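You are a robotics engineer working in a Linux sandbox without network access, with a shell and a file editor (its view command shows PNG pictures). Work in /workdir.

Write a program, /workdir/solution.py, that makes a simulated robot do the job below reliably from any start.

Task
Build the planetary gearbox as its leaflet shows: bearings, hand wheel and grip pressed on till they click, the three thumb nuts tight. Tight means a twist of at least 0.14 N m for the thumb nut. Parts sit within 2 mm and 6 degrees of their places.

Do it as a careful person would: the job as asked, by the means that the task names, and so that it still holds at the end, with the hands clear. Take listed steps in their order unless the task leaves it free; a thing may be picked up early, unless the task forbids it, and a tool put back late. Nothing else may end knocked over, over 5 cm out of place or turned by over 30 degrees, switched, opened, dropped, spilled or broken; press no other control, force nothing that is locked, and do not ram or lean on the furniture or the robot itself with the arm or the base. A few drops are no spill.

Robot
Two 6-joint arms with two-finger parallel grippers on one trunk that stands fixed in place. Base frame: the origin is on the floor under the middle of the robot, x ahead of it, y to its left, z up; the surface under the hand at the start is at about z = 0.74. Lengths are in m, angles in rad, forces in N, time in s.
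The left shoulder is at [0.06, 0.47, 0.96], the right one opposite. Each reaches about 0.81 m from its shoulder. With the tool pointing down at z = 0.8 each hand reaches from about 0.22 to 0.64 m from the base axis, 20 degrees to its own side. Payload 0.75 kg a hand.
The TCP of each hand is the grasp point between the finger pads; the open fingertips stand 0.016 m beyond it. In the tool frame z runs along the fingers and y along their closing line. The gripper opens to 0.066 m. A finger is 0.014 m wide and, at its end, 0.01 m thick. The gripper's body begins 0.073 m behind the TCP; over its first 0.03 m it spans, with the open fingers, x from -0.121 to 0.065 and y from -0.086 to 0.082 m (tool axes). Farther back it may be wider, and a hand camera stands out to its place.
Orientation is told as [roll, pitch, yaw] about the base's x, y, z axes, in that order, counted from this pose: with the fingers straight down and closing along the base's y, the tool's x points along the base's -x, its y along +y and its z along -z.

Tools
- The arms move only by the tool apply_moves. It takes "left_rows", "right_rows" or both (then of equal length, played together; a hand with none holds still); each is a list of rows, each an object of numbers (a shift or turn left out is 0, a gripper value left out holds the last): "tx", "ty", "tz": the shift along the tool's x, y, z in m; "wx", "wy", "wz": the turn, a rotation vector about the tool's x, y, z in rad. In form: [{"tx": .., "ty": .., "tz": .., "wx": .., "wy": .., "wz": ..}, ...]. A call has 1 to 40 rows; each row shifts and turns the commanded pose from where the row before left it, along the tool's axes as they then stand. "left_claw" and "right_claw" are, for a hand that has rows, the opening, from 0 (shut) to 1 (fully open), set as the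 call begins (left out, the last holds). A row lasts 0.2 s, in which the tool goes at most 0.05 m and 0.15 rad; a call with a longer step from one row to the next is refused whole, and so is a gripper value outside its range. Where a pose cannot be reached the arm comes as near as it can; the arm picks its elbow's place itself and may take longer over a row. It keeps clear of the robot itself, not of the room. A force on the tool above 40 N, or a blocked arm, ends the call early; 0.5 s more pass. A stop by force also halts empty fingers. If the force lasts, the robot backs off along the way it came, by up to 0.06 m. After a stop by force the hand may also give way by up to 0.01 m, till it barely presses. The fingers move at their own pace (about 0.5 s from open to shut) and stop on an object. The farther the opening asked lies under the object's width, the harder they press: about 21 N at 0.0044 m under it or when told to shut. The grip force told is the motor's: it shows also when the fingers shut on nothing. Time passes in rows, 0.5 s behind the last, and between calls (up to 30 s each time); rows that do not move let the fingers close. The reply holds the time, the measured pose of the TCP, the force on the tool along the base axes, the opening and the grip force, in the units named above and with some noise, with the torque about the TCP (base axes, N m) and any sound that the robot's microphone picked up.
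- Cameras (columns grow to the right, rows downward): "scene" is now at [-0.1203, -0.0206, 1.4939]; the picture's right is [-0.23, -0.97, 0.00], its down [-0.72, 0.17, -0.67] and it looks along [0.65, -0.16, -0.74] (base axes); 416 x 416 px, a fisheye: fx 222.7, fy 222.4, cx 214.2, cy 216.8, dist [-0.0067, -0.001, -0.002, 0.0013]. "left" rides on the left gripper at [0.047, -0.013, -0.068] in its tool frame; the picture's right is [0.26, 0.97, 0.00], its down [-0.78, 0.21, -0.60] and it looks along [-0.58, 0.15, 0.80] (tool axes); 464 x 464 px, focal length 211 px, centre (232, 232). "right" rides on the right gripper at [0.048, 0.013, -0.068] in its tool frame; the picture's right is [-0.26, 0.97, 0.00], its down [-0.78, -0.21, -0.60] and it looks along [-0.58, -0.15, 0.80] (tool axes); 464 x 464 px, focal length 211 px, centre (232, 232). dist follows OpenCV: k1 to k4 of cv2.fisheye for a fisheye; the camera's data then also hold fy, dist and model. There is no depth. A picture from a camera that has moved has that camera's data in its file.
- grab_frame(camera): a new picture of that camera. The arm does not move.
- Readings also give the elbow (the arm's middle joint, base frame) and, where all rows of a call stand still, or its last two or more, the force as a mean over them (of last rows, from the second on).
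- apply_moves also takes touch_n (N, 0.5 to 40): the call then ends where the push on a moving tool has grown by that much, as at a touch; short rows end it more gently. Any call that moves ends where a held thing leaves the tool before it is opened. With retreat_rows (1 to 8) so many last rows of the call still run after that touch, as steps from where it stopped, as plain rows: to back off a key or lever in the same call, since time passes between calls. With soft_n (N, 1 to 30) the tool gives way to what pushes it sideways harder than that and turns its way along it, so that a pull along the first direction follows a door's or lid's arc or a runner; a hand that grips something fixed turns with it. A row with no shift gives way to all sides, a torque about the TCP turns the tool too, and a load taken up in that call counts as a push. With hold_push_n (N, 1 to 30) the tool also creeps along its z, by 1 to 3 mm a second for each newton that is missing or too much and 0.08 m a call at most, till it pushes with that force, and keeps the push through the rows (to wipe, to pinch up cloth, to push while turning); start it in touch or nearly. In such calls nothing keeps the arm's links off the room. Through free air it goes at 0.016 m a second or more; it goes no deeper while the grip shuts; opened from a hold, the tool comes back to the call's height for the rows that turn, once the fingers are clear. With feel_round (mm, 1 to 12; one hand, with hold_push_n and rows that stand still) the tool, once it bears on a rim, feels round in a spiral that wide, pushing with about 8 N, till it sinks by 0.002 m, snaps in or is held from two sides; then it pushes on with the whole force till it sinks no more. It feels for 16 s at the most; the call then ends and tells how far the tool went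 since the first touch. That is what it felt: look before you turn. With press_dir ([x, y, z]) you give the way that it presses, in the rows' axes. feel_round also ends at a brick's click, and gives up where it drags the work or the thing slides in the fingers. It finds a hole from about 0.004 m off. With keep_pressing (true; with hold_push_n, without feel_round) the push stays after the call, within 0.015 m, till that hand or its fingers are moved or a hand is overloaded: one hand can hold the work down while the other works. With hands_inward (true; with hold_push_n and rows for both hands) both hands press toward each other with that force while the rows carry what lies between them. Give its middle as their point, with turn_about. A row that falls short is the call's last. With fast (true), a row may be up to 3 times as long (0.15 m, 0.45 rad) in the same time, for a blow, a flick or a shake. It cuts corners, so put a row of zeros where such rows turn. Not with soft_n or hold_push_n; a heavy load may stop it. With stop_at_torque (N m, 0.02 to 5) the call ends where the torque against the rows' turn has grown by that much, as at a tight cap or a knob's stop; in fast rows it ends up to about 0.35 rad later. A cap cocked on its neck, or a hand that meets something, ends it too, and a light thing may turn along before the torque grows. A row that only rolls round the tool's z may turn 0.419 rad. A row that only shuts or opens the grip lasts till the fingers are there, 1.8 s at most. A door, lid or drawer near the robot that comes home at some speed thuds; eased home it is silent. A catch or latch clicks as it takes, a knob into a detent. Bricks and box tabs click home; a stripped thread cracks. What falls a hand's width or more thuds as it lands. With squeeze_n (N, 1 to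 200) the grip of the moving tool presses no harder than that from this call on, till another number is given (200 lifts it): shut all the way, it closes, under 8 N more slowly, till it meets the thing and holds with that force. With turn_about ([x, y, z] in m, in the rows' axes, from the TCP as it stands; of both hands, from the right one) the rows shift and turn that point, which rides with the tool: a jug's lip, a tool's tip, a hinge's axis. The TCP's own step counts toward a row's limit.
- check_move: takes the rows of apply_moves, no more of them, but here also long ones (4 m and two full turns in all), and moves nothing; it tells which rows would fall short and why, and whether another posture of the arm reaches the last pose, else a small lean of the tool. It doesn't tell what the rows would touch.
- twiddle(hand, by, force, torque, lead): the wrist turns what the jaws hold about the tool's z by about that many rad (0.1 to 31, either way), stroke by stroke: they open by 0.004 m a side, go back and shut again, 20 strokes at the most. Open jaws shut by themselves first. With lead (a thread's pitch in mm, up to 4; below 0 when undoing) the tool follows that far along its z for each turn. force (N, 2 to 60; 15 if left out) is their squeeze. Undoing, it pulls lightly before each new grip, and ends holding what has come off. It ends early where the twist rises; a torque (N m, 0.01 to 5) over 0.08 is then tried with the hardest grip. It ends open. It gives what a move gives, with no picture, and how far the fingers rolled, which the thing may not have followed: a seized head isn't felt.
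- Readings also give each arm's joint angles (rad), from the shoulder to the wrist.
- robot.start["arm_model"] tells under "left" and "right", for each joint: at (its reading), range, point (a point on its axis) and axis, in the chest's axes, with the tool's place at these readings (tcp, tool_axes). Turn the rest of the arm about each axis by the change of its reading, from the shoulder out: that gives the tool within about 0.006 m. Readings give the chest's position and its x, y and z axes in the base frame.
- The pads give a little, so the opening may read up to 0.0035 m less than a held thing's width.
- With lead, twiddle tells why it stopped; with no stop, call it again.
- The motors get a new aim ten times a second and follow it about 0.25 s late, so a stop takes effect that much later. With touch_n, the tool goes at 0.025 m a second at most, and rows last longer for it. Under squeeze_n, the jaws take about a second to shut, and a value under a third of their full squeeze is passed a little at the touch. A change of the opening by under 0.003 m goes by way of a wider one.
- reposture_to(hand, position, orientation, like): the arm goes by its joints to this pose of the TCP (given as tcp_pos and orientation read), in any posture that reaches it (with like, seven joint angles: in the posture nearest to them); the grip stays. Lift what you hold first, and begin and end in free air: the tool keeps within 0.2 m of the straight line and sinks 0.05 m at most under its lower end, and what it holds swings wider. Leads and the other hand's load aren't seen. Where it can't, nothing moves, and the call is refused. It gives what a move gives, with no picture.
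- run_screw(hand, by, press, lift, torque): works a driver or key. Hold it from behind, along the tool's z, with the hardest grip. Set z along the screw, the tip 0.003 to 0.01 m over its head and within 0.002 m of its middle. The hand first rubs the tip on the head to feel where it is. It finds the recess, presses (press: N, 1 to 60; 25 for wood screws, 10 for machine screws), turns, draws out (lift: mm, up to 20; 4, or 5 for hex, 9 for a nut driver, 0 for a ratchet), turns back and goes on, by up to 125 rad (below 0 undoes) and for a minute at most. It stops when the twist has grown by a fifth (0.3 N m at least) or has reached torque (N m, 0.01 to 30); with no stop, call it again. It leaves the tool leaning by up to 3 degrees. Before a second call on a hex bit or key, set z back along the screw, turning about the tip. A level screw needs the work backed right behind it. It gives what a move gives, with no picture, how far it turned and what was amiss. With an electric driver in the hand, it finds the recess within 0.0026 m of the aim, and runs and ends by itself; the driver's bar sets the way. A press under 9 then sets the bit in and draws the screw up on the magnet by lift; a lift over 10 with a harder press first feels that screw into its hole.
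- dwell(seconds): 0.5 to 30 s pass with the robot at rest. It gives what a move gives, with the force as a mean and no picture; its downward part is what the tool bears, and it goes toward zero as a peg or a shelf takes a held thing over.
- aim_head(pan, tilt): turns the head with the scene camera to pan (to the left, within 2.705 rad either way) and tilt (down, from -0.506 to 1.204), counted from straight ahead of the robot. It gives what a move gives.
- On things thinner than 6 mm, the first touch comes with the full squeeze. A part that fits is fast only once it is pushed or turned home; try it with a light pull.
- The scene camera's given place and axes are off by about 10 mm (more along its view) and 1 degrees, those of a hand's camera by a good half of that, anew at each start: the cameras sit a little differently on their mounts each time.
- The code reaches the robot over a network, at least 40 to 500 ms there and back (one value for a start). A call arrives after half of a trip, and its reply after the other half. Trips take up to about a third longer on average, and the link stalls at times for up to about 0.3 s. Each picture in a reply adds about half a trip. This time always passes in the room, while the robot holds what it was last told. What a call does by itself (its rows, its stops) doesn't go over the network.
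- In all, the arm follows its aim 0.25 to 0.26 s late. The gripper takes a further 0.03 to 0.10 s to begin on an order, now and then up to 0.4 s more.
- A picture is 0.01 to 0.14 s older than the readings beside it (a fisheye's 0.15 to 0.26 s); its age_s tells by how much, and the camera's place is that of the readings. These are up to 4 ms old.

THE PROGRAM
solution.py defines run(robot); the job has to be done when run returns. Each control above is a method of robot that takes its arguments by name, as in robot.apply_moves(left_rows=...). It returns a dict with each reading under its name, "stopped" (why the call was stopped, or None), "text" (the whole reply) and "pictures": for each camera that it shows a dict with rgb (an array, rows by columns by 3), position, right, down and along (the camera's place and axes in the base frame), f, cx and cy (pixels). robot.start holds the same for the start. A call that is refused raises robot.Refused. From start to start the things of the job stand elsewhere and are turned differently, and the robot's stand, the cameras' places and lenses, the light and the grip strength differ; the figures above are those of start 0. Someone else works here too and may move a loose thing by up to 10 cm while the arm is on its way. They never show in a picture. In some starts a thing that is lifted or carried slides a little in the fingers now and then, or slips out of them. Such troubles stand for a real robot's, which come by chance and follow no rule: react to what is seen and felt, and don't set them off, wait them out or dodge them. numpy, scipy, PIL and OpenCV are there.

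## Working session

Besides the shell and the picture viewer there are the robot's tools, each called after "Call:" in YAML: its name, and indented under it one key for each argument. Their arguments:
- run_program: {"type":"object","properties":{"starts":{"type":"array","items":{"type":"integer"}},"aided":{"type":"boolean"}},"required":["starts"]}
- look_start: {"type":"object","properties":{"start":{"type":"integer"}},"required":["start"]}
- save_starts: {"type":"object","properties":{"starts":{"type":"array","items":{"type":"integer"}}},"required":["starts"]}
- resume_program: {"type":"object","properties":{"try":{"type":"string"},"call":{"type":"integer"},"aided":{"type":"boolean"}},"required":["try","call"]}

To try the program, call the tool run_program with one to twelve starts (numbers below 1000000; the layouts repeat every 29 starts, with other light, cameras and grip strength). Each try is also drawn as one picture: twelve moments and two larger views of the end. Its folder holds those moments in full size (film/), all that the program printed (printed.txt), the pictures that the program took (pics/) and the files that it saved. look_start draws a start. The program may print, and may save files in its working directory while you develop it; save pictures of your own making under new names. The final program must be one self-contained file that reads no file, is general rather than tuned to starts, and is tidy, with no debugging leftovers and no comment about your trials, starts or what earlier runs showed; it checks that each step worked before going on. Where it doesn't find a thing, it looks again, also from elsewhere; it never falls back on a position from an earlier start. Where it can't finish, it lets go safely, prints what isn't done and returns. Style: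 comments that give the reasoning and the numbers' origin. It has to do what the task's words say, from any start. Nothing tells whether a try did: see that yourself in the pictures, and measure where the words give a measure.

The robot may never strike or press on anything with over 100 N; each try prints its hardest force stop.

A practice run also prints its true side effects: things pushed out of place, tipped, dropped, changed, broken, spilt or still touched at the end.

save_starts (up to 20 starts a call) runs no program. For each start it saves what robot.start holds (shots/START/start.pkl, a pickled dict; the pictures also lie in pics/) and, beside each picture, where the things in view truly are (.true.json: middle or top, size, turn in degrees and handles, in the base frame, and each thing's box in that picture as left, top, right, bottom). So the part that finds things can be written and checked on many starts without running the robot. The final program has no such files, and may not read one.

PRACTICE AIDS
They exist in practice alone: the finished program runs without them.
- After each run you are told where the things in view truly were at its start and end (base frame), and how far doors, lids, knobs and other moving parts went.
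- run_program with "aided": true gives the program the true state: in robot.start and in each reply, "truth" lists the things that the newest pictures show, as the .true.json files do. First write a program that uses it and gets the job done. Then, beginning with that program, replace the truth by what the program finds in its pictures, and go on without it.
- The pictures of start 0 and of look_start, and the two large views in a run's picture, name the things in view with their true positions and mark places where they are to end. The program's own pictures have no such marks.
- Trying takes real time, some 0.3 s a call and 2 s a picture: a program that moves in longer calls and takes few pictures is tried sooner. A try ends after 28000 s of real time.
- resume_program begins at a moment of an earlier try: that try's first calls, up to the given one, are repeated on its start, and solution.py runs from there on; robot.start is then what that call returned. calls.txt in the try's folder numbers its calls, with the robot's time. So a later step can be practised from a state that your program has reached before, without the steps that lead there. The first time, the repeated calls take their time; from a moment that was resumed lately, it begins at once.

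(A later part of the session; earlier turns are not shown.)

```bash
cd /workdir && ls && wc -l src/*.py && cat src/a_geom.py src/b_arm.py
```

```text
D.py
__pycache__
an1.py
an2.py
an3.py
an4.py
an5.py
an6.py
an7.py
basefit.pkl
basefit.py
basefit2.pkl
basefit2.py
basep.npy
cal019.pkl
crop.py
d2.py
d3.py
d4.py
d5.py
data.py
dev.py
dims.py
ev.py
exp.py
exp2.py
fing.npz
fing.py
fing2.py
fing3.py
kin.py
kinfit.py
lib0.py
lib1.py
mock0.py
mock1.py
mock2.py
mont.py
ov.py
pics
plot.py
runs
shots
shots_view.py
shp.py
sol018.py
solution.py
src
start0
t1.py
t2.py
t3.py
t_base.py
t_spot.py
tile.py
tomo.py
tr.py
v
  129 src/a_geom.py
  235 src/b_arm.py
  253 src/c_vision.py
  197 src/d_shapes.py
  125 src/e_calib.py
  157 src/f_plan.py
  122 src/g_find.py
  104 src/h_job.py
 1322 total
import cv2
import numpy as np
from scipy.optimize import least_squares
from scipy.spatial.transform import Rotation

MM = 0.001
UP = np.array([0.0, 0.0, 1.0])


# ---------------------------------------------------------------- poses (4 x 4 matrices)

def shift(x=0.0, y=0.0, z=0.0):
    X = np.eye(4)
    X[:3, 3] = x, y, z
    return X


def turn(axis, angle):
    """A turn about the x, y or z axis (0, 1, 2)."""
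    X = np.eye(4)
    i, j = (axis + 1) % 3, (axis + 2) % 3
    X[i, i] = X[j, j] = np.cos(angle)
    X[j, i] = np.sin(angle)
    X[i, j] = -X[j, i]
    return X


def inv(X):
    Y = np.eye(4)
    Y[:3, :3] = X[:3, :3].T
    Y[:3, 3] = -X[:3, :3].T @ X[:3, 3]
    return Y


def carry(X, points):
    return points @ X[:3, :3].T + X[:3, 3]


def nudge(X, step):
    """X turned about its own origin by the rotation vector step[:3] and shifted by step[3:]."""
    Y = X.copy()
    Y[:3, :3] = cv2.Rodrigues(np.array(step[:3], float))[0] @ X[:3, :3]
    Y[:3, 3] += step[3:]
    return Y


def gap(A, B):
    """The step with which nudge takes B to A."""
    return np.r_[Rotation.from_matrix(A[:3, :3] @ B[:3, :3].T).as_rotvec(), A[:3, 3] - B[:3, 3]]


def raised(X, height):
    return shift(z=height) @ X


def wrap(angle, period=2 * np.pi):
    return (angle + period / 2) % period - period / 2


def heading(vector):
    return np.arctan2(vector[1], vector[0])


def polar(radius, angle):
    return np.stack([radius * np.cos(angle), radius * np.sin(angle)], -1)


def tilt(X):
    return np.arccos(np.clip(X[2, 2], -1, 1))


def weights(*sigmas):
    """The information matrix of independent errors of these sizes."""
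    return np.diag(1 / np.square(sigmas))


def weights_in(frame, X, *sigmas):
    """The same for a nudge of X, where the errors are turns about and shifts along the axes of frame."""
    A = np.eye(6)
    A[3:, :3] = np.cross(np.eye(3), (frame - X)[:3, 3]).T
    A = np.kron(np.eye(2), frame[:3, :3].T) @ A
    return A.T @ weights(*sigmas) @ A


DOWN = turn(1, np.pi)  # the tool at roll = pitch = yaw = 0


# ---------------------------------------------------------------- kinematics
# Link lengths and joint ranges as robot.start["arm_model"] gives them, without its idle third joint.

UPPER_ARM, FOREARM, WRIST_TO_TCP = np.array([0.06, 0.0, 0.3]), 0.3, 0.1997
JOINT_LOW = np.array([-3.05, -1.81, 0.04, -3.05, -1.83, -3.05])
JOINT_HIGH = np.array([3.05, 1.22, 3.10, 3.05, 2.19, 3.05])


class Chain:
    """The geometry of one arm: waist, shoulder, elbow and a ball wrist."""

    def __init__(self, side):
        self.sense = {"left": -1, "right": 1}[side]
        self.shoulder = np.array([0.06, -0.47 * self.sense, 0.96])

    def frames(self, q):
        """The poses of the elbow, the wrist and the tool."""
        elbow = shift(*self.shoulder) @ turn(2, self.sense * q[0]) @ turn(1, q[1]) @ shift(*UPPER_ARM)
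        wrist = elbow @ turn(1, q[2]) @ shift(z=FOREARM)
        hand = turn(2, self.sense * q[3]) @ turn(1, q[4]) @ turn(2, self.sense * q[5])
        return elbow, wrist, wrist @ hand @ shift(z=WRIST_TO_TCP)

    def forward(self, q):
        return self.frames(q)[2]

    def inverse(self, X):
        """The elbow-up joint angles for a tool pose; one beyond reach gives the stretched arm."""
        wrist = X[:3, 3] - X[:3, 2] * WRIST_TO_TCP - self.shoulder
        upper, offset = np.linalg.norm(UPPER_ARM), np.arctan2(UPPER_ARM[0], UPPER_ARM[2])
        bend = np.arccos(np.clip((wrist @ wrist - upper ** 2 - FOREARM ** 2) / (2 * upper * FOREARM), -1, 1))
        lean = (np.arctan2(np.hypot(*wrist[:2]), wrist[2])
                - np.arctan2(FOREARM * np.sin(bend), upper + FOREARM * np.cos(bend)))
        M = (turn(2, heading(wrist)) @ turn(1, lean + bend)).T @ X
        return np.array([self.sense * heading(wrist), lean - offset, bend + offset,
                         self.sense * heading(M[:2, 2]), np.arccos(np.clip(M[2, 2], -1, 1)),
                         self.sense * np.arctan2(M[2, 1], -M[2, 0])])

    def load(self, q):
        """The levers (m) with which the arm's own weight bears on the shoulder and on the elbow."""
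        elbow, wrist, tool = (np.hypot(*(X[:2, 3] - self.shoulder[:2])) for X in self.frames(q))
        hand = 0.6 * wrist + 0.4 * tool
        return 0.5 * (elbow + hand), hand - elbow


# ---------------------------------------------------------------- the arms

FULL_OPENING = 0.066
SIGHT = np.array([0.0, -0.41, 0.912])  # a camera's ray to the middle of what its fingers leave free
ROW_SHIFT, ROW_TURN, ROWS = 0.045, 0.135, 40  # a tenth under the robot's limits for a row; rows in a call


def reading(reply, side):
    X = np.eye(4)
    X[:3, :3] = Rotation.from_euler("xyz", reply[side + "_orientation"]).as_matrix()
    X[:3, 3] = reply[side + "_tcp_pos"]
    return X @ DOWN


def camera_pose(data):
    X = np.eye(4)
    X[:3, :3] = Rotation.from_matrix(np.c_[data["right"], data["down"], data["along"]]).as_matrix()
    X[:3, 3] = data["position"]
    return X


class Mishap(Exception):
    """Something did not go as planned; the step is begun again from a fresh look."""


class Link:
    """The robot, with its newest readings at hand."""

    def __init__(self, robot):
        self.robot, self.reply, self.clicks = robot, robot.start, 0

    def call(self, name, **arguments):
        reply = getattr(self.robot, name)(**arguments)
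        if "left_tcp_pos" in reply:
            self.reply = reply
        heard = [line for line in reply["text"].splitlines() if line.startswith("heard")]
        self.clicks += any("snap" in line or "click" in line for line in heard)
        return reply


class Arm(Chain):
    """One arm. Poses handed to it are true ones; its encoders read each joint off by a constant and a sag."""

    def __init__(self, link, side):
        super().__init__(side)
        self.link, self.side = link, side
        self.offsets, self.sag = np.zeros(6), np.zeros(2)
        self.mount = inv(reading(link.reply, side)) @ camera_pose(link.reply["pictures"][side])
        self.trend = np.zeros(6)  # the way that each joint last moved
        self.restart()

    @property
    def joints(self):
        return self.inverse(reading(self.link.reply, self.side))

    @property
    def tool(self):
        return self.actual(self.joints)

    @property
    def width(self):
        return self.link.reply[self.side + "_grip_width"]

    def error(self, q):
        return self.offsets + np.r_[0, self.sag * self.load(q), 0, 0, 0]

    def actual(self, q):
        return self.forward(q + self.error(q))

    def aim(self, X):
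        q = self.inverse(X)
        return q - self.error(q - self.offsets)

    def reaches(self, X, margin=0.25):
        """The margin is the elbow's least bend: a nearly stretched arm cannot correct its reach."""
        q = self.aim(X)
        return q[2] > 0.2 + margin and q[4] > 0.25 and (q > JOINT_LOW + 0.08).all() and (q < JOINT_HIGH - 0.08).all()

    def drag(self, q):
        """How far the command leads the joints while they move as they last did (measured in free moves)."""
        lever = self.load(q)[0] - 0.3
        friction = np.array([3.5, 17 + 35 * lever, 9, 4, 6, 5]) * self.trend
        return (friction + [0, -8 - 45 * lever, 0, 0, 0, 0]) * 0.001 + self.lag

    def rows(self, path, pace=1.0):
        """Rows that take the joints through these angles; one that turns back first crosses its friction."""
        rows = []
        for q in path:
            before, self.trend = self.trend, np.clip(self.trend + (q - self.goal) / 0.002, -1, 1)
            if np.abs(self.trend - before)[:3].max() > 0.9:
                rows += self.steps(self.goal + self.drag(self.goal), 1.0)
            rows += self.steps(q + self.drag(q), pace)
            self.goal = q
        return rows

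    def steps(self, q, pace):
        """Rows that take the command to these angles, straight in the joints."""
        start, n, excess = self.inverse(self.command), 0, 2
        while excess > 1:
            n = max(n + 1, int(n * excess))
            poses = [self.command] + [self.forward(start + (q - start) * (k + 1) / n) for k in range(n)]
            steps = np.array([gap(inv(A) @ B, np.eye(4)) for A, B in zip(poses, poses[1:])])
            excess = np.max(np.linalg.norm(steps.reshape(-1, 2, 3), axis=2) / [ROW_TURN, ROW_SHIFT]) / pace
        self.command = poses[-1]
        return [dict(zip(("wx", "wy", "wz", "tx", "ty", "tz"), map(float, step))) for step in steps]

    def act(self, name, **arguments):
        """A call after which the command is the pose that the tool has got to."""
        reply = self.link.call(name, **arguments)
        self.restart()
        return reply

    def restart(self):
        self.goal, self.command = self.joints, reading(self.link.reply, self.side)
        self.lag, self.synced = np.zeros(6), False

    def play(self, rows, opening=None, **options):
        if opening is not None:
            options[self.side + "_claw"] = float(np.clip(opening / FULL_OPENING, 0, 1))
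        for first in range(0, len(rows), ROWS):
            reply = self.link.call("apply_moves", **{self.side + "_rows": rows[first:first + ROWS]}, **options)
            if reply["stopped"]:
                break
        if reply["stopped"]:
            self.restart()
        elif "hold_push_n" in options:  # the command has crept along the push and is left level with the tool
            way = self.command[:3, :3] @ options["press_dir"]
            now = reading(reply, self.side)
            self.command = shift(*way * (way @ (now - self.command)[:3, 3])) @ self.command
            goal = self.forward(self.goal)
            self.goal = self.inverse(shift(*way * (way @ (now - goal)[:3, 3])) @ goal)
        return reply

    def follow(self, poses, pace=1.0, **options):
        return self.play(self.rows([self.aim(X) for X in poses], pace), **options)

    def move(self, poses, **options):
        """Follow poses on which nothing should stop the hand."""
        stopped = self.follow(poses, **options)["stopped"]
        if stopped:
            raise Mishap(f"the {self.side} arm was stopped: {stopped}")

    def grip(self, opening, rows=1, **options):
        return self.play([{"tx": 0.0}] * rows, opening, **options)

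    def sync(self):
        """Make the command known again; only in free air."""
        q = self.goal + self.drag(self.goal)
        self.command, self.synced = self.forward(q), True
        self.link.call("reposture_to", hand=self.side, position=self.command[:3, 3].tolist(),
                       orientation=Rotation.from_matrix((self.command @ DOWN)[:3, :3]).as_euler("xyz").tolist(),
                       like=np.insert(q, 2, 0).tolist())

    def snap(self):
        return self.link.call("grab_frame", camera=self.side)["pictures"][self.side]["rgb"]

    def picture(self, rgb, q, width):
        return Picture(rgb, self.actual(q) @ self.mount, finger_mask(self.mount, width))

    def look(self):
        return self.picture(self.snap(), self.joints, self.width)

    def view(self, point, distance, swing=0.0, pitch=0.0, roll=0.0):
        """The steepest tool pose, from that pitch on, whose camera has the point at that distance."""
        for pitch in np.arange(pitch, 1.1, 0.05):
            X = hand_pose(point, heading(point - self.shoulder) + swing, pitch) @ turn(2, roll)
            X = shift(*(point - carry(X @ self.mount, SIGHT * distance))) @ X
            if self.reaches(X, 0.35):
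                break
        return X

    def rise(self, height, pace=1.0, **options):
        start = self.tool
        n = int(np.ceil(height / 0.02))
        return self.follow([raised(start, height * (k + 1) / n) for k in range(n)], pace, **options)

    def travel(self, X, height, opening=None):
        """Rise to the travel height, cross over and come down to X."""
        start = self.actual(self.goal)
        up = [raised(start, rise) for rise in np.arange(0.03, height - start[2, 3] + 0.029, 0.03)]
        a, b = self.aim(([start] + up)[-1]), self.aim(raised(X, max(0.0, height - X[2, 3])))
        n = int(np.abs(b - a).max() / 0.4) + 1
        across = [self.actual(a + (b - a) * (k + 1) / n) for k in range(n)]
        self.move(up + [raised(Y, max(0.0, height - Y[2, 3])) for Y in across])
        self.sync()
        down = [raised(X, rise) for rise in np.arange(0, height - X[2, 3], 0.04)[::-1]]
        if down or opening is not None:
            self.move(down or [X], opening=opening)

    def arrive(self, X, tolerance=0.5 * MM, tries=4, rise=0.024):
        """Come down to X until it is met sideways.

        Friction leaves each joint short of its aim, by much the same whenever it comes the same way. So the
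        hand always comes from above, with the joints that a descent hardly moves coming from one side, and
        what was missing is added to the next try's aim."""
        goal = self.aim(X)
        above, aside = self.aim(raised(X, rise)) - goal, np.array([0.008, 0, -0.008, 0.015, 0, 0.015])
        for attempt in range(tries):
            path = [goal + above * (1 - t) + aside * max(0, 1 - 1.5 * t) for t in np.arange(7) / 6]
            self.move([self.actual(q) for q in path])
            miss = gap(X, self.tool)
            if np.hypot(*miss[3:5]) < tolerance and np.linalg.norm(miss[:3]) < 0.012 and -0.005 < miss[5] < 0.002:
                break
            if attempt < tries - 1:
                self.lag = self.lag + (goal - self.joints) * (0.7 if attempt else 1)
        return miss

    def sink(self, height, stride=6 * MM):
        """Command one move straight down to that height. The arm is soft: it presses with about 1 N for each mm
        that it is held short."""
        way, start = self.tool[2, 3] - height, self.actual(self.goal)
        n = int(np.ceil(way / stride))
        if n > 0:
            self.follow([raised(start, -way * (k + 1) / n) for k in range(n)])
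        return self.tool[2, 3] - height

    def lower(self, height):
        """Go on down to that height, making up once for what friction holds back."""
        if self.sink(height) > 1 * MM:
            self.sink(height)
        return self.tool[2, 3] - height

    def press(self, force, rows=5, **options):
        """Push straight down with that force."""
        start = self.tool
        way = (inv(self.forward(self.aim(start))) @ self.forward(self.aim(raised(start, -0.01))))[:3, 3]
        return self.play([{"tx": 0.0}] * rows, hold_push_n=force, press_dir=(way / np.linalg.norm(way)).tolist(),
                         **options)


def hand_pose(point, yaw, pitch=0.0):
    """The tool at a point, closing level; it looks out along yaw and leans back from it by pitch."""
    return shift(*point) @ turn(2, yaw) @ turn(1, -pitch) @ DOWN
```

```bash
cd /workdir && cat src/c_vision.py
```

```text
# ---------------------------------------------------------------- pictures and the fit of a shape to their edges

FOCAL, CENTRE, SIZE = 210.9, 231.5, 464  # hand cameras; the centre counted from the first pixel's middle


def pixels(points):
    """Where points given in a hand camera's frame appear."""
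    return points[..., :2] / np.maximum(points[..., 2:], 0.004) * FOCAL + CENTRE


def sample(image, uv):
    uv = np.asarray(uv, np.float32)
    flat = uv.reshape(1, -1, 2) if uv.ndim < 3 else uv
    values = cv2.remap(image, flat[..., 0], flat[..., 1], cv2.INTER_LINEAR)
    return values.reshape(uv.shape[:-1] + image.shape[2:])


ANY = np.zeros(3)


class Shape:
    """Edge points of a thing, with upright solid or hollow cylinders that stand for its bulk. Built in mm.

    An edge may name a mix of red, green and blue that rises across it, outward for a circle."""

    def __init__(self):
        self.marks = np.zeros((0, 3, 3))  # for each edge point: its place, its tangent and its colour
        self.limbs, self.solids = [], []

    def add(self, points, tangents, colour):
        self.marks = np.vstack([self.marks, np.stack(np.broadcast_arrays(points * MM, tangents, colour), 1)])

    def outline(self, corners, n, colour=ANY):
        for a, b in zip(np.array(corners), np.array(corners)[1:]):
            self.add(a + np.outer((np.arange(n) + 0.5) / n, b - a), (b - a) / np.linalg.norm(b - a), colour)

    def circle(self, radius, z, n, at=(0, 0), colour=ANY):
        angle = np.arange(n) * 2 * np.pi / n
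        self.add(np.c_[polar(radius, angle) + at, np.full(n, z)], np.c_[polar(1, angle + np.pi / 2), np.zeros(n)],
                 colour)

    def limb(self, radius, low, high, n, at=(0, 0), colour=ANY):
        """The two lines along which a cylinder's side turns away from the eye."""
        heights = low + (high - low) * (np.arange(n) + 0.5) / n
        self.limbs.append((np.array(at) * MM, radius * MM, heights * MM, colour))

    def solid(self, radius, low, high, bore=0, at=(0, 0)):
        self.solids.append(np.array([*at, low, high, radius, bore]) * MM)

    def tube(self, radius, bore, high, n, at=(0, 0), low=0):
        for z in (low, high):
            self.circle(radius, z, n, at)
            if bore:
                self.circle(bore, z, max(12, int(n * bore / radius)), at)
        self.limb(radius, low + 0.5, high - 0.5, int(high - low) // 2, at)
        self.solid(radius, low, high, bore, at)

    def join(self, other, X, edges):
        """Take in the bulk, and perhaps the edge points, of another shape that stands upright at X."""
        for x, y, low, high, radius, bore in other.solids:
            x, y, z = carry(X, np.array([x, y, 0]))
            self.solids.append(np.array([x, y, low + z, high + z, radius, bore]))
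        if edges:
            self.add(carry(X, other.marks[:, 0]) / MM, other.marks[:, 1] @ X[:3, :3].T, other.marks[:, 2])

    def distance(self, points):
        """How far points are from the bulk; below zero inside."""
        x, y, low, high, radius, bore = np.array(self.solids).T
        out, z = np.hypot(points[..., :1] - x, points[..., 1:2] - y), points[..., 2:]
        return np.maximum(np.maximum(out - radius, np.where(bore > 0, bore - out, -1)),
                          np.maximum(z - high, low - z)).min(-1)

    def edges(self, eye):
        marks = [self.marks]
        for at, radius, heights, colour in self.limbs:
            spread = np.arccos(min(1.0, radius / np.linalg.norm(eye[:2] - at)))
            for side in (-1, 1):
                foot = np.r_[at + polar(radius, heading(eye[:2] - at) + side * spread), 0]
                marks.append(np.stack(np.broadcast_arrays(foot + np.outer(heights, UP), -side * UP, colour), 1))
        return np.vstack(marks)

    def hides(self, points, eye):
        """Which points' rays to the eye pass through a solid (shrunk by 0.1 mm, to spare its own edges)."""
        if not self.solids:
            return np.zeros(len(points), bool)
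        x, y, low, high, radius, bore = np.array(self.solids).T
        ray = (eye - points)[:, :, None] + 1e-9
        ends = (low + 0.1 * MM - points[:, 2:]) / ray[:, 2], (high - 0.1 * MM - points[:, 2:]) / ray[:, 2]
        enter, leave = np.clip(np.minimum(*ends), 0, 1), np.clip(np.maximum(*ends), 0, 1)
        x, y = points[:, :1] - x, points[:, 1:2] - y
        closest = np.clip(-(x * ray[:, 0] + y * ray[:, 1]) / (ray[:, 0] ** 2 + ray[:, 1] ** 2), enter, leave)
        first, least, last = (np.hypot(x + t * ray[:, 0], y + t * ray[:, 1]) for t in (enter, closest, leave))
        return ((leave > enter) & (least < radius - 0.05 * MM) & (np.maximum(first, last) > bore + 0.05 * MM)).any(1)


def unhidden(shape, X, eye, others):
    """The marks of a shape at X that neither it nor the others (shape, pose) hide from the eye."""
    marks = shape.edges(carry(inv(X), eye))
    for other, Y in ((shape, X), *others):
        marks = marks[~other.hides(carry(inv(Y) @ X, marks[:, 0]), carry(inv(Y), eye))]
    return marks


def lattice(reach, step, axes):
    """Shifts on a regular grid along these axes (rows)."""
    steps = np.arange(-round(reach / step), round(reach / step) + 1) * step
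    return np.stack(np.meshgrid(*[steps] * len(axes)), -1).reshape(-1, len(axes)) @ axes


class Fit:
    """A fitted pose, the information that the picture gave about it, and the share of edges that agree."""

    def __init__(self, pose, information, share, seen):
        self.pose, self.information, self.share, self.seen = pose, information, share, seen


class Picture:
    """A hand camera's picture, with the camera's pose and a mask of what the fingers cover."""

    def __init__(self, rgb, camera, covered):
        self.rgb, self.camera, self.covered = rgb, camera, covered
        self.smooth = cv2.GaussianBlur(rgb.astype(np.float32), (0, 0), 0.6)
        self.slope = [cv2.Scharr(self.smooth, -1, *order) / 32 for order in ((1, 0), (0, 1))]

    def project(self, points):
        return pixels(carry(inv(self.camera), points))

    def clear(self, uv):
        index = np.clip(np.round(uv).astype(int), 0, SIZE - 1)
        return (np.abs(uv - CENTRE) < CENTRE - 4).all(-1) & (self.covered[index[..., 1], index[..., 0]] == 0)

    def trace(self, X, points, tangents):
        """The pixels of a shape's edge points and the edges' normals there."""
        uv = self.project(carry(X, points))
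        along = self.project(carry(X, points + 0.1 * MM * tangents)) - uv
        along /= np.linalg.norm(along, axis=1, keepdims=True) + 1e-12
        return uv, np.c_[-along[:, 1], along[:, 0]]

    def visible(self, shape, X, others=()):
        marks = unhidden(shape, X, self.camera[:3, 3], others)
        return marks[self.clear(self.project(carry(X, marks[:, 0])))].transpose(1, 0, 2)

    def contrast(self, uv, normals, colours):
        """How much the picture changes per pixel across edges at these places."""
        change = sample(self.slope[0], uv) * normals[..., :1] + sample(self.slope[1], uv) * normals[..., 1:]
        return np.where(colours.any(-1), (change * colours).sum(-1), np.sqrt(np.square(change).mean(-1)))

    def search(self, shape, poses, shifts, keep, others=()):
        """Try every pose at every shift, and return the few that have the most contrast under their edges."""
        eye, scores = self.camera[:3, 3], []
        for X in poses:
            points, tangents, colours = unhidden(shape, X, eye, others).transpose(1, 0, 2)
            uv = self.project(carry(X, points) + shifts[:, None])
            size, clear = self.contrast(uv, self.trace(X, points, tangents)[1], colours), self.clear(uv)
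            scores.append((clear * size / (np.abs(size) + 6)).sum(1) / (clear.sum(1) + 15))
        scores, found = np.array(scores), []
        for _ in range(keep):
            pose, best = np.unravel_index(scores.argmax(), scores.shape)
            scores[pose, np.linalg.norm(shifts - shifts[best], axis=1) < 3 * MM] = -np.inf
            found.append(shift(*shifts[best]) @ poses[pose])
        return found

    def seek(self, uv, normals, colours, reach):
        """The offset to the likeliest edge along each normal, and its weight (0 where there is none)."""
        steps = np.arange(-reach - 1, reach + 1.1, 0.5)
        path = uv[:, None] + steps[:, None] * normals[:, None]
        size = self.contrast(path, normals[:, None], colours[:, None])
        inner = size[:, 2:-2]
        peak = (inner >= size[:, 1:-3]) & (inner > size[:, 3:-1]) & (inner > 2.5)  # 2.5: above the grain
        score = peak * inner / (np.abs(inner) + 12) * np.exp(-0.5 * (steps[2:-2] / (0.55 * reach)) ** 2)
        best, row = score.argmax(1) + 2, np.arange(len(uv))
        before, top, after = size[row, best - 2], size[row, best], size[row, best + 2]
        fine = np.clip(0.5 * (before - after) / np.minimum(before - 2 * top + after, -1e-6), -0.6, 0.6)
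        return steps[best] + fine, np.where(score.max(1) > 0, top / (np.abs(top) + 12), 0)

    def fit(self, shape, X, trust, reaches=(6, 4, 3, 2, 2), others=(), guess=None):
        """Draw the shape from X onto the picture's edges; trust is the information behind guess (X if None)."""
        guess = X if guess is None else guess
        for reach in reaches:
            points, tangents, colours = self.visible(shape, X, others)
            if len(points) < 8:
                return Fit(X, np.zeros((6, 6)), 0.0, 0)
            uv, normals = self.trace(X, points, tangents)
            offset, strength = self.seek(uv, normals, colours, reach)
            found = uv + offset[:, None] * normals
            for _ in range(3):
                uv, normals = self.trace(X, points, tangents)
                miss = ((found - uv) * normals).sum(1)
                J = self.sensitivity(X, points, normals)
                weight = strength / (1 + (miss / (0.28 * reach)) ** 2) / 0.4 ** 2  # an edge is good to 0.4 px
                information = J.T @ (J * weight[:, None])
                X = nudge(X, np.linalg.solve(information + trust, J.T @ (weight * miss) + trust @ gap(guess, X)))
        return Fit(X, information, np.mean((np.abs(miss) < 0.8) & (strength > 0)), len(points))

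    def sensitivity(self, X, points, normals):
        """How far each edge point's pixel moves along its normal for each part of a nudge of X."""
        world = carry(X, points)
        local = carry(inv(self.camera), world)
        push = np.c_[normals, -(normals * local[:, :2]).sum(1) / local[:, 2]] * FOCAL / local[:, 2:]
        push = push @ self.camera[:3, :3].T
        return np.c_[np.cross(world - X[:3, 3], push), push]


# ---------------------------------------------------------------- the fingers as their camera sees them
# Measured in pictures at several openings: the tip is an edge from x = -0.7 to 9.3 mm at z = 16 mm, and the
# two outlines that show run back from its ends with these slopes.

TIP_NEAR, TIP_FAR = np.array([9.3, 0.5, 16]), np.array([-0.7, 0, 16])
RUN_NEAR, RUN_FAR = np.array([0.1674, 0.519, -1]), np.array([-0.3612, 0.0984, -1])
BRIGHT = np.ones(3) / 3


def finger_shape(width):
    shape = Shape()
    for side in (-1, 1):
        mirror, half = np.array([1, side, 1]), np.array([0, width / MM / 2, 0])
        for a, b, n in ((TIP_NEAR + 0.2 * (TIP_FAR - TIP_NEAR), TIP_NEAR + 0.8 * (TIP_FAR - TIP_NEAR), 4),
                        (TIP_FAR + 2 * RUN_FAR, TIP_FAR + 46 * RUN_FAR, 24),
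                        (TIP_NEAR + 19 * RUN_NEAR, TIP_NEAR + 2 * RUN_NEAR, 14)):
            shape.outline([(end + half) * mirror for end in (a, b)[::side]], n, BRIGHT)
    return shape


def finger_mask(mount, width, margin=3):
    blade = [TIP_NEAR, TIP_FAR, TIP_FAR + 70 * RUN_FAR, TIP_NEAR + 50 * RUN_NEAR, (17.6, 3, -34), (-26, 40, -54)]
    root = [(16, 3, -22), (16, 22, -16), (17, 45, -30), (19, 50, -54), (19, 4, -54), (-26, 50, -54), (-26, 7, -54)]
    mask = np.zeros((SIZE, SIZE), np.uint8)
    for side in (-1, 1):
        for corners in (blade, root):
            corners = (np.array(corners) * MM + [0, width / 2, 0]) * [1, side, 1]
            cv2.fillConvexPoly(mask, cv2.convexHull(np.round(pixels(carry(inv(mount), corners))).astype(np.int32)), 1)
    return cv2.dilate(mask, np.ones((2 * margin + 1,) * 2, np.uint8))


def sight_fingers(rgb, mount, width):
    """The tool's pose in a picture whose camera is put at the given mount, which may be 15 mm off.

    The fingers have windows with edges much like their outline. Only beside the outline is it bright, and
    several guesses are followed up, of which the one that agrees best wins."""
    picture, shape = Picture(rgb, mount, np.zeros((SIZE, SIZE), np.uint8)), finger_shape(width)
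    grey = np.sqrt(cv2.GaussianBlur(picture.smooth.mean(2), (0, 0), 1.5) + 1)
    shifts = np.mgrid[-15:15.1:1.5, -15:15.1:1.5, -15:15.1:1.5].reshape(3, -1).T * MM
    normals = picture.trace(np.eye(4), shape.marks[:, 0], shape.marks[:, 1])[1]
    uv = picture.project(shape.marks[:, 0] + shifts[:, None])
    score, fits = (sample(grey, uv + 4 * normals) - sample(grey, uv - 4 * normals)).sum(1), []
    for _ in range(16):
        best = shifts[score.argmax()]
        score[np.linalg.norm(shifts - best, axis=1) < 3.1 * MM] = -np.inf
        fits.append(picture.fit(shape, shift(*best), weights(0.012, 0.012, 0.012, 0.01, 0.01, 0.01), (8, 5, 3, 2),
                                guess=np.eye(4)))
    return max(fits, key=lambda fit: fit.share)
```

```bash
cd /workdir && cat src/d_shapes.py src/e_calib.py
```

```text
# ---------------------------------------------------------------- the parts
# Sizes in mm, measured in close pictures. A part's origin is the middle of its foot, and z is its axis.

TABLE, MAT = 0.740, 0.748
POSTS = polar(37.5, np.arange(3) * 2 * np.pi / 3)
CRANK = np.array([18.0, 0.0])  # the pin on the hand wheel
SQUARE = np.array([[1, 1], [-1, 1], [-1, -1], [1, -1], [1, 1]])
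RED = np.array([0.7, -0.7, 0])


def base_shape():
    shape = Shape()
    shape.circle(75, 12, 120)
    shape.circle(75, 2, 60)
    shape.solid(75, 0, 12)
    for post in POSTS:
        shape.limb(3.95, 15, 59, 14, post)
        shape.circle(3, 61, 16, post)
        shape.solid(3.9, 12, 60, at=post)
    shape.circle(3.3, 19.6, 12)
    return shape


def teeth_shape(count, flank):
    """Teeth with these (radius, half width) corners; their flanks end under a roof, at z = 1.8 and 12.35."""
    shape = Shape()
    for k in range(count):
        spin = turn(2, k * 2 * np.pi / count)
        for side in (-1, 1):
            for z in (1.8, 12.35):
                shape.outline(carry(spin, np.array([(r, side * half, z) for r, half in flank])), 1)
        (root, wide), (middle, half) = flank[:2]
        shape.solid(0.75 * wide, 1.8, 12.35, at=spin[:2, 0] * (0.6 * root + 0.4 * middle))
        shape.solid(0.67 * half, 1.8, 12.35, at=spin[:2, 0] * middle)
    return shape


def sun_shape():
    shape = Shape()
    shape.circle(15.5, 14, 36)
    shape.solid(21, 0, 13)
    shape.limb(3.95, 16, 59, 14)
    shape.solid(3.9, 13, 61.5)
    shape.solid(2.8, 61.5, 68)
    return shape


def square_shape():
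    """The square end of the sun's shaft."""
    shape = Shape()
    shape.outline(np.c_[2.4 * SQUARE, np.full(5, 68)], 4)
    for corner in 2.8 * SQUARE[:4]:
        shape.outline([[*corner, 63], [*corner, 67]], 3)
    shape.solid(2.8, 61.5, 68)
    return shape


def planet_shape():
    shape = Shape()
    shape.circle(15.5, 14, 36)
    shape.circle(11.3, 13.2, 36)
    shape.circle(11.2, 8, 24)
    shape.circle(5.1, 8, 24)
    shape.circle(15.5, 0, 36)
    shape.circle(5.1, 0, 24)
    shape.solid(21, 0, 13.2, 11.3)
    shape.solid(15, 0, 8, 5.1)
    return shape


def bearing_shape():
    """Steel mirrors its surroundings; only the red seal has edges that keep their place."""
    shape = Shape()
    shape.circle(8.95, 7, 36, colour=-RED)
    shape.circle(5.9, 7, 24, colour=RED)
    shape.circle(8.95, 0, 36, colour=-RED)
    shape.circle(5.9, 0, 24, colour=RED)
    shape.solid(11, 0, 7, 4.2)
    return shape


def ring_shape():
    shape = Shape()
    shape.circle(68.2, 14, 180)
    shape.circle(68.2, 0, 120)
    shape.solid(68.2, 0, 14, 54)
    return shape


def tube_shape(radius, bore, height):
    shape = Shape()
    shape.tube(radius, bore, height, int(16 + 2 * radius))
    return shape


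def carrier_shape():
    shape = Shape()
    shape.tube(15.5, 11.3, 10, 36)
    shape.circle(5, 4, 14)
    shape.solid(15.5, 0, 4, 5)
    for post in POSTS:
        shape.tube(10.5, 4.4, 10, 28, post)
        along = post / 37.5
        for across in (7.5 * along[::-1] * [-1, 1], 7.5 * along[::-1] * [1, -1]):
            for z in (0, 10):
                shape.outline([[*along * 15 + across, z], [*along * 29 + across, z]], 6)
        for out in (19, 22, 25, 28):
            shape.solid(7.2, 0, 10, at=along * out)
    return shape


def nut_shape():
    """A knurled disc on a boss."""
    shape = Shape()
    shape.tube(8, 0, 4.5, 24)
    shape.tube(12.2, 4, 14, 40, low=4.5)
    shape.circle(4, 0, 12, colour=BRIGHT)
    return shape


def wheel_shape():
    shape = Shape()
    shape.circle(27.1, 10, 64, colour=-RED)
    shape.circle(27.1, 0, 64, colour=-RED)
    shape.solid(27.1, 0, 10)
    shape.outline(np.c_[2.9 * SQUARE, np.full(5, 10)], 4, RED)
    shape.limb(3.9, 14, 21, 6, CRANK, RED)
    shape.circle(3.5, 21.7, 16, CRANK, RED)
    shape.solid(3.5, 10, 21.5, at=CRANK)
    return shape


def grip_shape():
    """A cylinder with a rounded top and a hole in its foot."""
    shape = Shape()
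    shape.tube(8, 0, 22.5, 32)
    shape.circle(6.2, 25, 24)
    shape.solid(6.2, 22, 25)
    shape.circle(4.2, 0, 20, colour=BRIGHT)
    return shape


class Kind:
    """A sort of part: its outer radius and height, how wide it is where it is held, and how high up that is.

    period: the turn after which it fits again, 0 if any will do. falls: the tilts at which it lies when it has
    fallen over."""

    def __init__(self, name, colour, shape, radius, height, width, level, period=0.0, falls=()):
        self.name, self.colour, self.shape, self.period, self.falls = name, colour, shape, period, falls
        self.radius, self.height, self.width, self.level = radius * MM, height * MM, width * MM, level * MM


SIDE, HEAD = np.pi / 2, np.pi
SUN = Kind("sun gear", "white", sun_shape(), 21, 68, 8, 52, falls=(1.85,))
PLANET = Kind("planet gear", "gold", planet_shape(), 21, 14, 42, 8, falls=(SIDE, HEAD))
BEARING = Kind("ball bearing", "seal", bearing_shape(), 11, 7, 22, 5, falls=(SIDE,))
RING = Kind("ring gear", "teal", ring_shape(), 68, 14, 14, 10)
SPACER = Kind("spacer", "black", tube_shape(7, 4.5, 16), 7, 16, 14, 9, falls=(SIDE,))
CARRIER = Kind("carrier", "blue", carrier_shape(), 48, 10, 15, 7, 2 * np.pi / 3, (HEAD,))
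NUT = Kind("thumb nut", "gold", nut_shape(), 12.5, 14, 25, 9.5, falls=(0.7, SIDE, HEAD))
WHEEL = Kind("hand wheel", "red", wheel_shape(), 27, 10, 54, 7, np.pi / 2)
GRIP = Kind("grip", "white", grip_shape(), 8, 25, 16, 14, falls=(SIDE, HEAD))
KINDS = SUN, PLANET, BEARING, RING, SPACER, CARRIER, NUT, WHEEL, GRIP
BASE = base_shape()
GEAR_TEETH = teeth_shape(15, [(16, 2.04), (18.75, 1.93), (21.2, 0.7)])
RING_TEETH = teeth_shape(45, [(59, 2.7), (56.25, 1.8), (54, 0.8)])


class Part:
    """A part at a pose; a sighted one has a score (0 to 1) and the distance from which it was seen."""

    def __init__(self, kind, pose, score=1.0, distance=0.0):
        self.kind, self.pose, self.score, self.distance = kind, pose, score, distance

    @property
    def middle(self):
        return carry(self.pose, UP * min(self.kind.height, 0.025) / 2)


class Seat(Part):
    """A part's place on the base: over which point, how high its foot ends, and where it meets its pin."""

    def __init__(self, kind, at, foot, entry):
        super().__init__(kind, shift(*np.r_[at, foot] * MM))
        self.entry = (entry - foot) * MM


def leaflet():
    """The steps in the leaflet's order. Each part rests on the one before; the sun's shaft ends at 80 mm."""
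    middle, posts = [(0, 0)], list(POSTS)
    return [[Seat(kind, at, foot, entry) for at in places] for kind, places, foot, entry in (
        (SUN, middle, 12, 19.6), (PLANET, posts, 12, 61), (BEARING, posts, 20, 61), (RING, middle, 12, 26),
        (SPACER, posts, 27, 61), (CARRIER, middle, 43, 80), (BEARING, middle, 47, 80), (NUT, posts, 53, 61),
        (SPACER, middle, 54, 80), (WHEEL, middle, 70, 80), (GRIP, middle, 80, 92))]


# ---------------------------------------------------------------- the table from above

CELL = 1.5 * MM
GROUND = np.dstack(np.mgrid[0.2:0.76:CELL, -0.56:0.7:CELL])  # as much of the table as the arms reach
LEVEL, STILL = np.eye(3)[:2], np.zeros((1, 3))


def overhead(picture, height):
    """The picture's log colours as they fall on a level plane, and which cells it shows from within 0.42 m."""
    points = np.dstack([GROUND, np.full(GROUND.shape[:2], height)])
    uv = picture.project(points)
    seen = picture.clear(uv) & (np.square(points - picture.camera[:3, 3]).sum(2) < 0.42 ** 2)
    return np.log(sample(picture.smooth, uv) + 4), seen


def tint(logs):
    """Brightness, red over green and blue over green."""
    return logs @ np.array([[1 / 3, 1, 0], [1 / 3, -1, -1], [1 / 3, 0, 1]], np.float32)


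def correlate(image, kernel):
    return cv2.filter2D(image.astype(np.float32), -1, kernel.astype(np.float32), borderType=cv2.BORDER_CONSTANT)


def spot_base(picture):
    """How much the picture shows a dark, even disc of the base's size on a warmer ground, and where."""
    logs, seen = (image[::3, ::3] for image in overhead(picture, MAT + 0.012))
    out = np.hypot(*np.mgrid[-23:24, -23:24]) * 3 * CELL
    disc, around = out < 0.06, (out > 0.085) & (out < 0.103)
    light, red, blue = tint(logs).transpose(2, 0, 1)
    cold = 2 * (blue - red) - light

    def mean(image, kernel):
        return correlate(image * seen, kernel) / (correlate(seen, kernel) + 1)

    spread = np.sqrt(np.abs(mean(cold ** 2, disc) - mean(cold, disc) ** 2))
    shown = np.minimum(correlate(seen, disc) / disc.sum(), correlate(seen, around) / around.sum())
    score = (mean(cold, disc) - mean(cold, around) - spread) * (shown > 0.5) * shown
    return score.max(), GROUND[::3, ::3][np.unravel_index(score.argmax(), score.shape)]


# ---------------------------------------------------------------- calibration

def root(information, floor):
    """The matrix that scales a pose's error to unit size, given its information and a floor under its spread."""
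    spread = np.linalg.inv(information + weights(1, 1, 1, 0.1, 0.1, 0.1)) + np.diag(np.square(floor))
    return np.linalg.cholesky(np.linalg.inv(spread)).T


def calibrate(arms, fingers, sightings, base):
    """Fit both arms' joint offsets, sag and camera mounts, and the base's place, to all sightings.

    fingers: for each arm, the camera's pose that a Fit of its fingers began from, and that Fit.
    sightings: (arm, joint readings, the camera's pose then assumed, the Fit of the base)."""
    mounts = [inv(fit.pose) @ mount for mount, fit in fingers]
    finger_scales = [root(fit.information, [0.004] * 3 + [0.4 * MM] * 3) for _, fit in fingers]
    scales = [root(fit.information, [0.003] * 3 + [0.4 * MM] * 3) for *_, fit in sightings]
    spread = np.r_[np.tile([0.04] * 6 + [0.02] * 2 + [0.03] * 3 + [0.01] * 3, 2), 1, 1, 1]

    def apply(x):
        for arm, mount, part in zip(arms, mounts, x[:28].reshape(2, 14)):
            arm.offsets, arm.sag, arm.mount = part[:6], part[6:8], nudge(np.eye(4), part[8:]) @ mount
        return nudge(base, [0, 0, x[28], x[29], x[30], 0])

    def misses(x):
        place = apply(x)
        parts = [scale @ gap(mount @ inv(arm.mount), fit.pose)
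                 for arm, (mount, fit), scale in zip(arms, fingers, finger_scales)]
        parts += [scale @ gap(camera @ inv(arm.actual(q) @ arm.mount) @ place, fit.pose)
                  for (arm, q, camera, fit), scale in zip(sightings, scales)]
        return np.r_[np.concatenate(parts), x / spread]

    result = least_squares(misses, np.zeros(31), x_scale=0.01, loss="soft_l1", f_scale=2, ftol=1e-3)
    return apply(result.x), np.sqrt(np.square(result.fun[12:-31].reshape(-1, 6)).mean(1))


def sight_base(picture, X):
    """Fit the base, which an uncalibrated camera may see 0.2 rad and a tenth of its distance from X.

    Its rim is sought first, as a step from dark to bright, and then the turn of its posts."""
    grey = np.log(cv2.GaussianBlur(picture.smooth.mean(2), (0, 0), 1.5) + 10)
    slope = [cv2.Scharr(grey, -1, *order) / 32 * (picture.covered == 0) for order in ((1, 0), (0, 1))]
    outline, seen, angle = Shape(), inv(picture.camera) @ X, np.arange(72) * np.pi / 36
    facing = polar(1, angle) @ inv(seen)[:2, 3] > 0.075  # there the outline is the rim's foot, elsewhere its top
    outline.add(np.c_[polar(75, angle), np.where(facing, 1, 12)], np.c_[polar(1, angle + np.pi / 2), 0 * angle], BRIGHT)
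    rim = outline.marks
    normals = picture.trace(X, rim[:, 0], rim[:, 1])[1]
    aims = np.arange(-0.22, 0.22, 0.011)
    turns = np.array([turn(0, a) @ turn(1, b) for a in aims for b in aims])
    tries = np.vstack([turns @ shift(*(k * seen[:3, 3])) @ seen for k in np.arange(-3, 4) * 0.035])
    uv = pixels(rim[:, 0] @ tries[:, :3, :3].transpose(0, 2, 1) + tries[:, None, :3, 3])
    score = np.clip(sample(slope[0], uv) * normals[:, 0] + sample(slope[1], uv) * normals[:, 1], -0.02, 0.06).sum(1)
    X = shift(*(picture.camera @ tries[score.argmax()] - X)[:3, 3]) @ X
    trust = weights(0.06, 0.06, 0.1, 0.02, 0.02, 0.02)
    X = picture.fit(outline, X, trust, (12, 8, 6, 4, 3)).pose
    spun = [X @ turn(2, spin) for spin in np.arange(-12, 12) * np.pi / 36]
    return max((picture.fit(BASE, Y, trust, (8, 6, 4, 3, 2, 2)) for Y in picture.search(BASE, spun, STILL, 3)),
               key=lambda fit: fit.share)


def measure_arms(arms, shots, fingers, base):
    """Calibrate on pictures of the base: (arm, rgb, joint readings, opening). Returns the base's pose, or None
    if the pictures do not agree on one."""
    pictures = [arm.picture(*shot) for arm, *shot in shots]
    fits = [sight_base(picture, base) for picture in pictures]
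    yaw = np.angle(sum(fit.share ** 4 * np.exp(3j * heading(fit.pose[:, 0])) for fit in fits)) / 3
    base = shift(*base[:3, 3]) @ turn(2, yaw)
    for fit in fits:  # the base looks the same after a third of a turn
        off = wrap(heading(fit.pose[:, 0]) - yaw)
        fit.pose = fit.pose @ turn(2, wrap(off, 2 * np.pi / 3) - off)
        fit.share *= abs(wrap(off, 2 * np.pi / 3)) < 0.25
    for again in (True, True, False):
        used = [(arm, q, picture.camera, fit) for (arm, _, q, _), picture, fit in zip(shots, pictures, fits)
                if fit.share > 0.6]
        if len(used) < len(shots) / 2:
            return None
        base, misses = calibrate(arms, fingers, used, base)
        if again:
            pictures = [arm.picture(*shot) for arm, *shot in shots]
            fits = [picture.fit(BASE, base, weights(0.015, 0.015, 0.015, 0.005, 0.005, 0.005), (5, 4, 3, 2, 2))
                    for picture in pictures]
    agree = [sighting[0] for sighting, miss in zip(used, misses) if miss < 3.5]
    return base if min(agree.count(arm) for arm in arms) >= 5 else None
```

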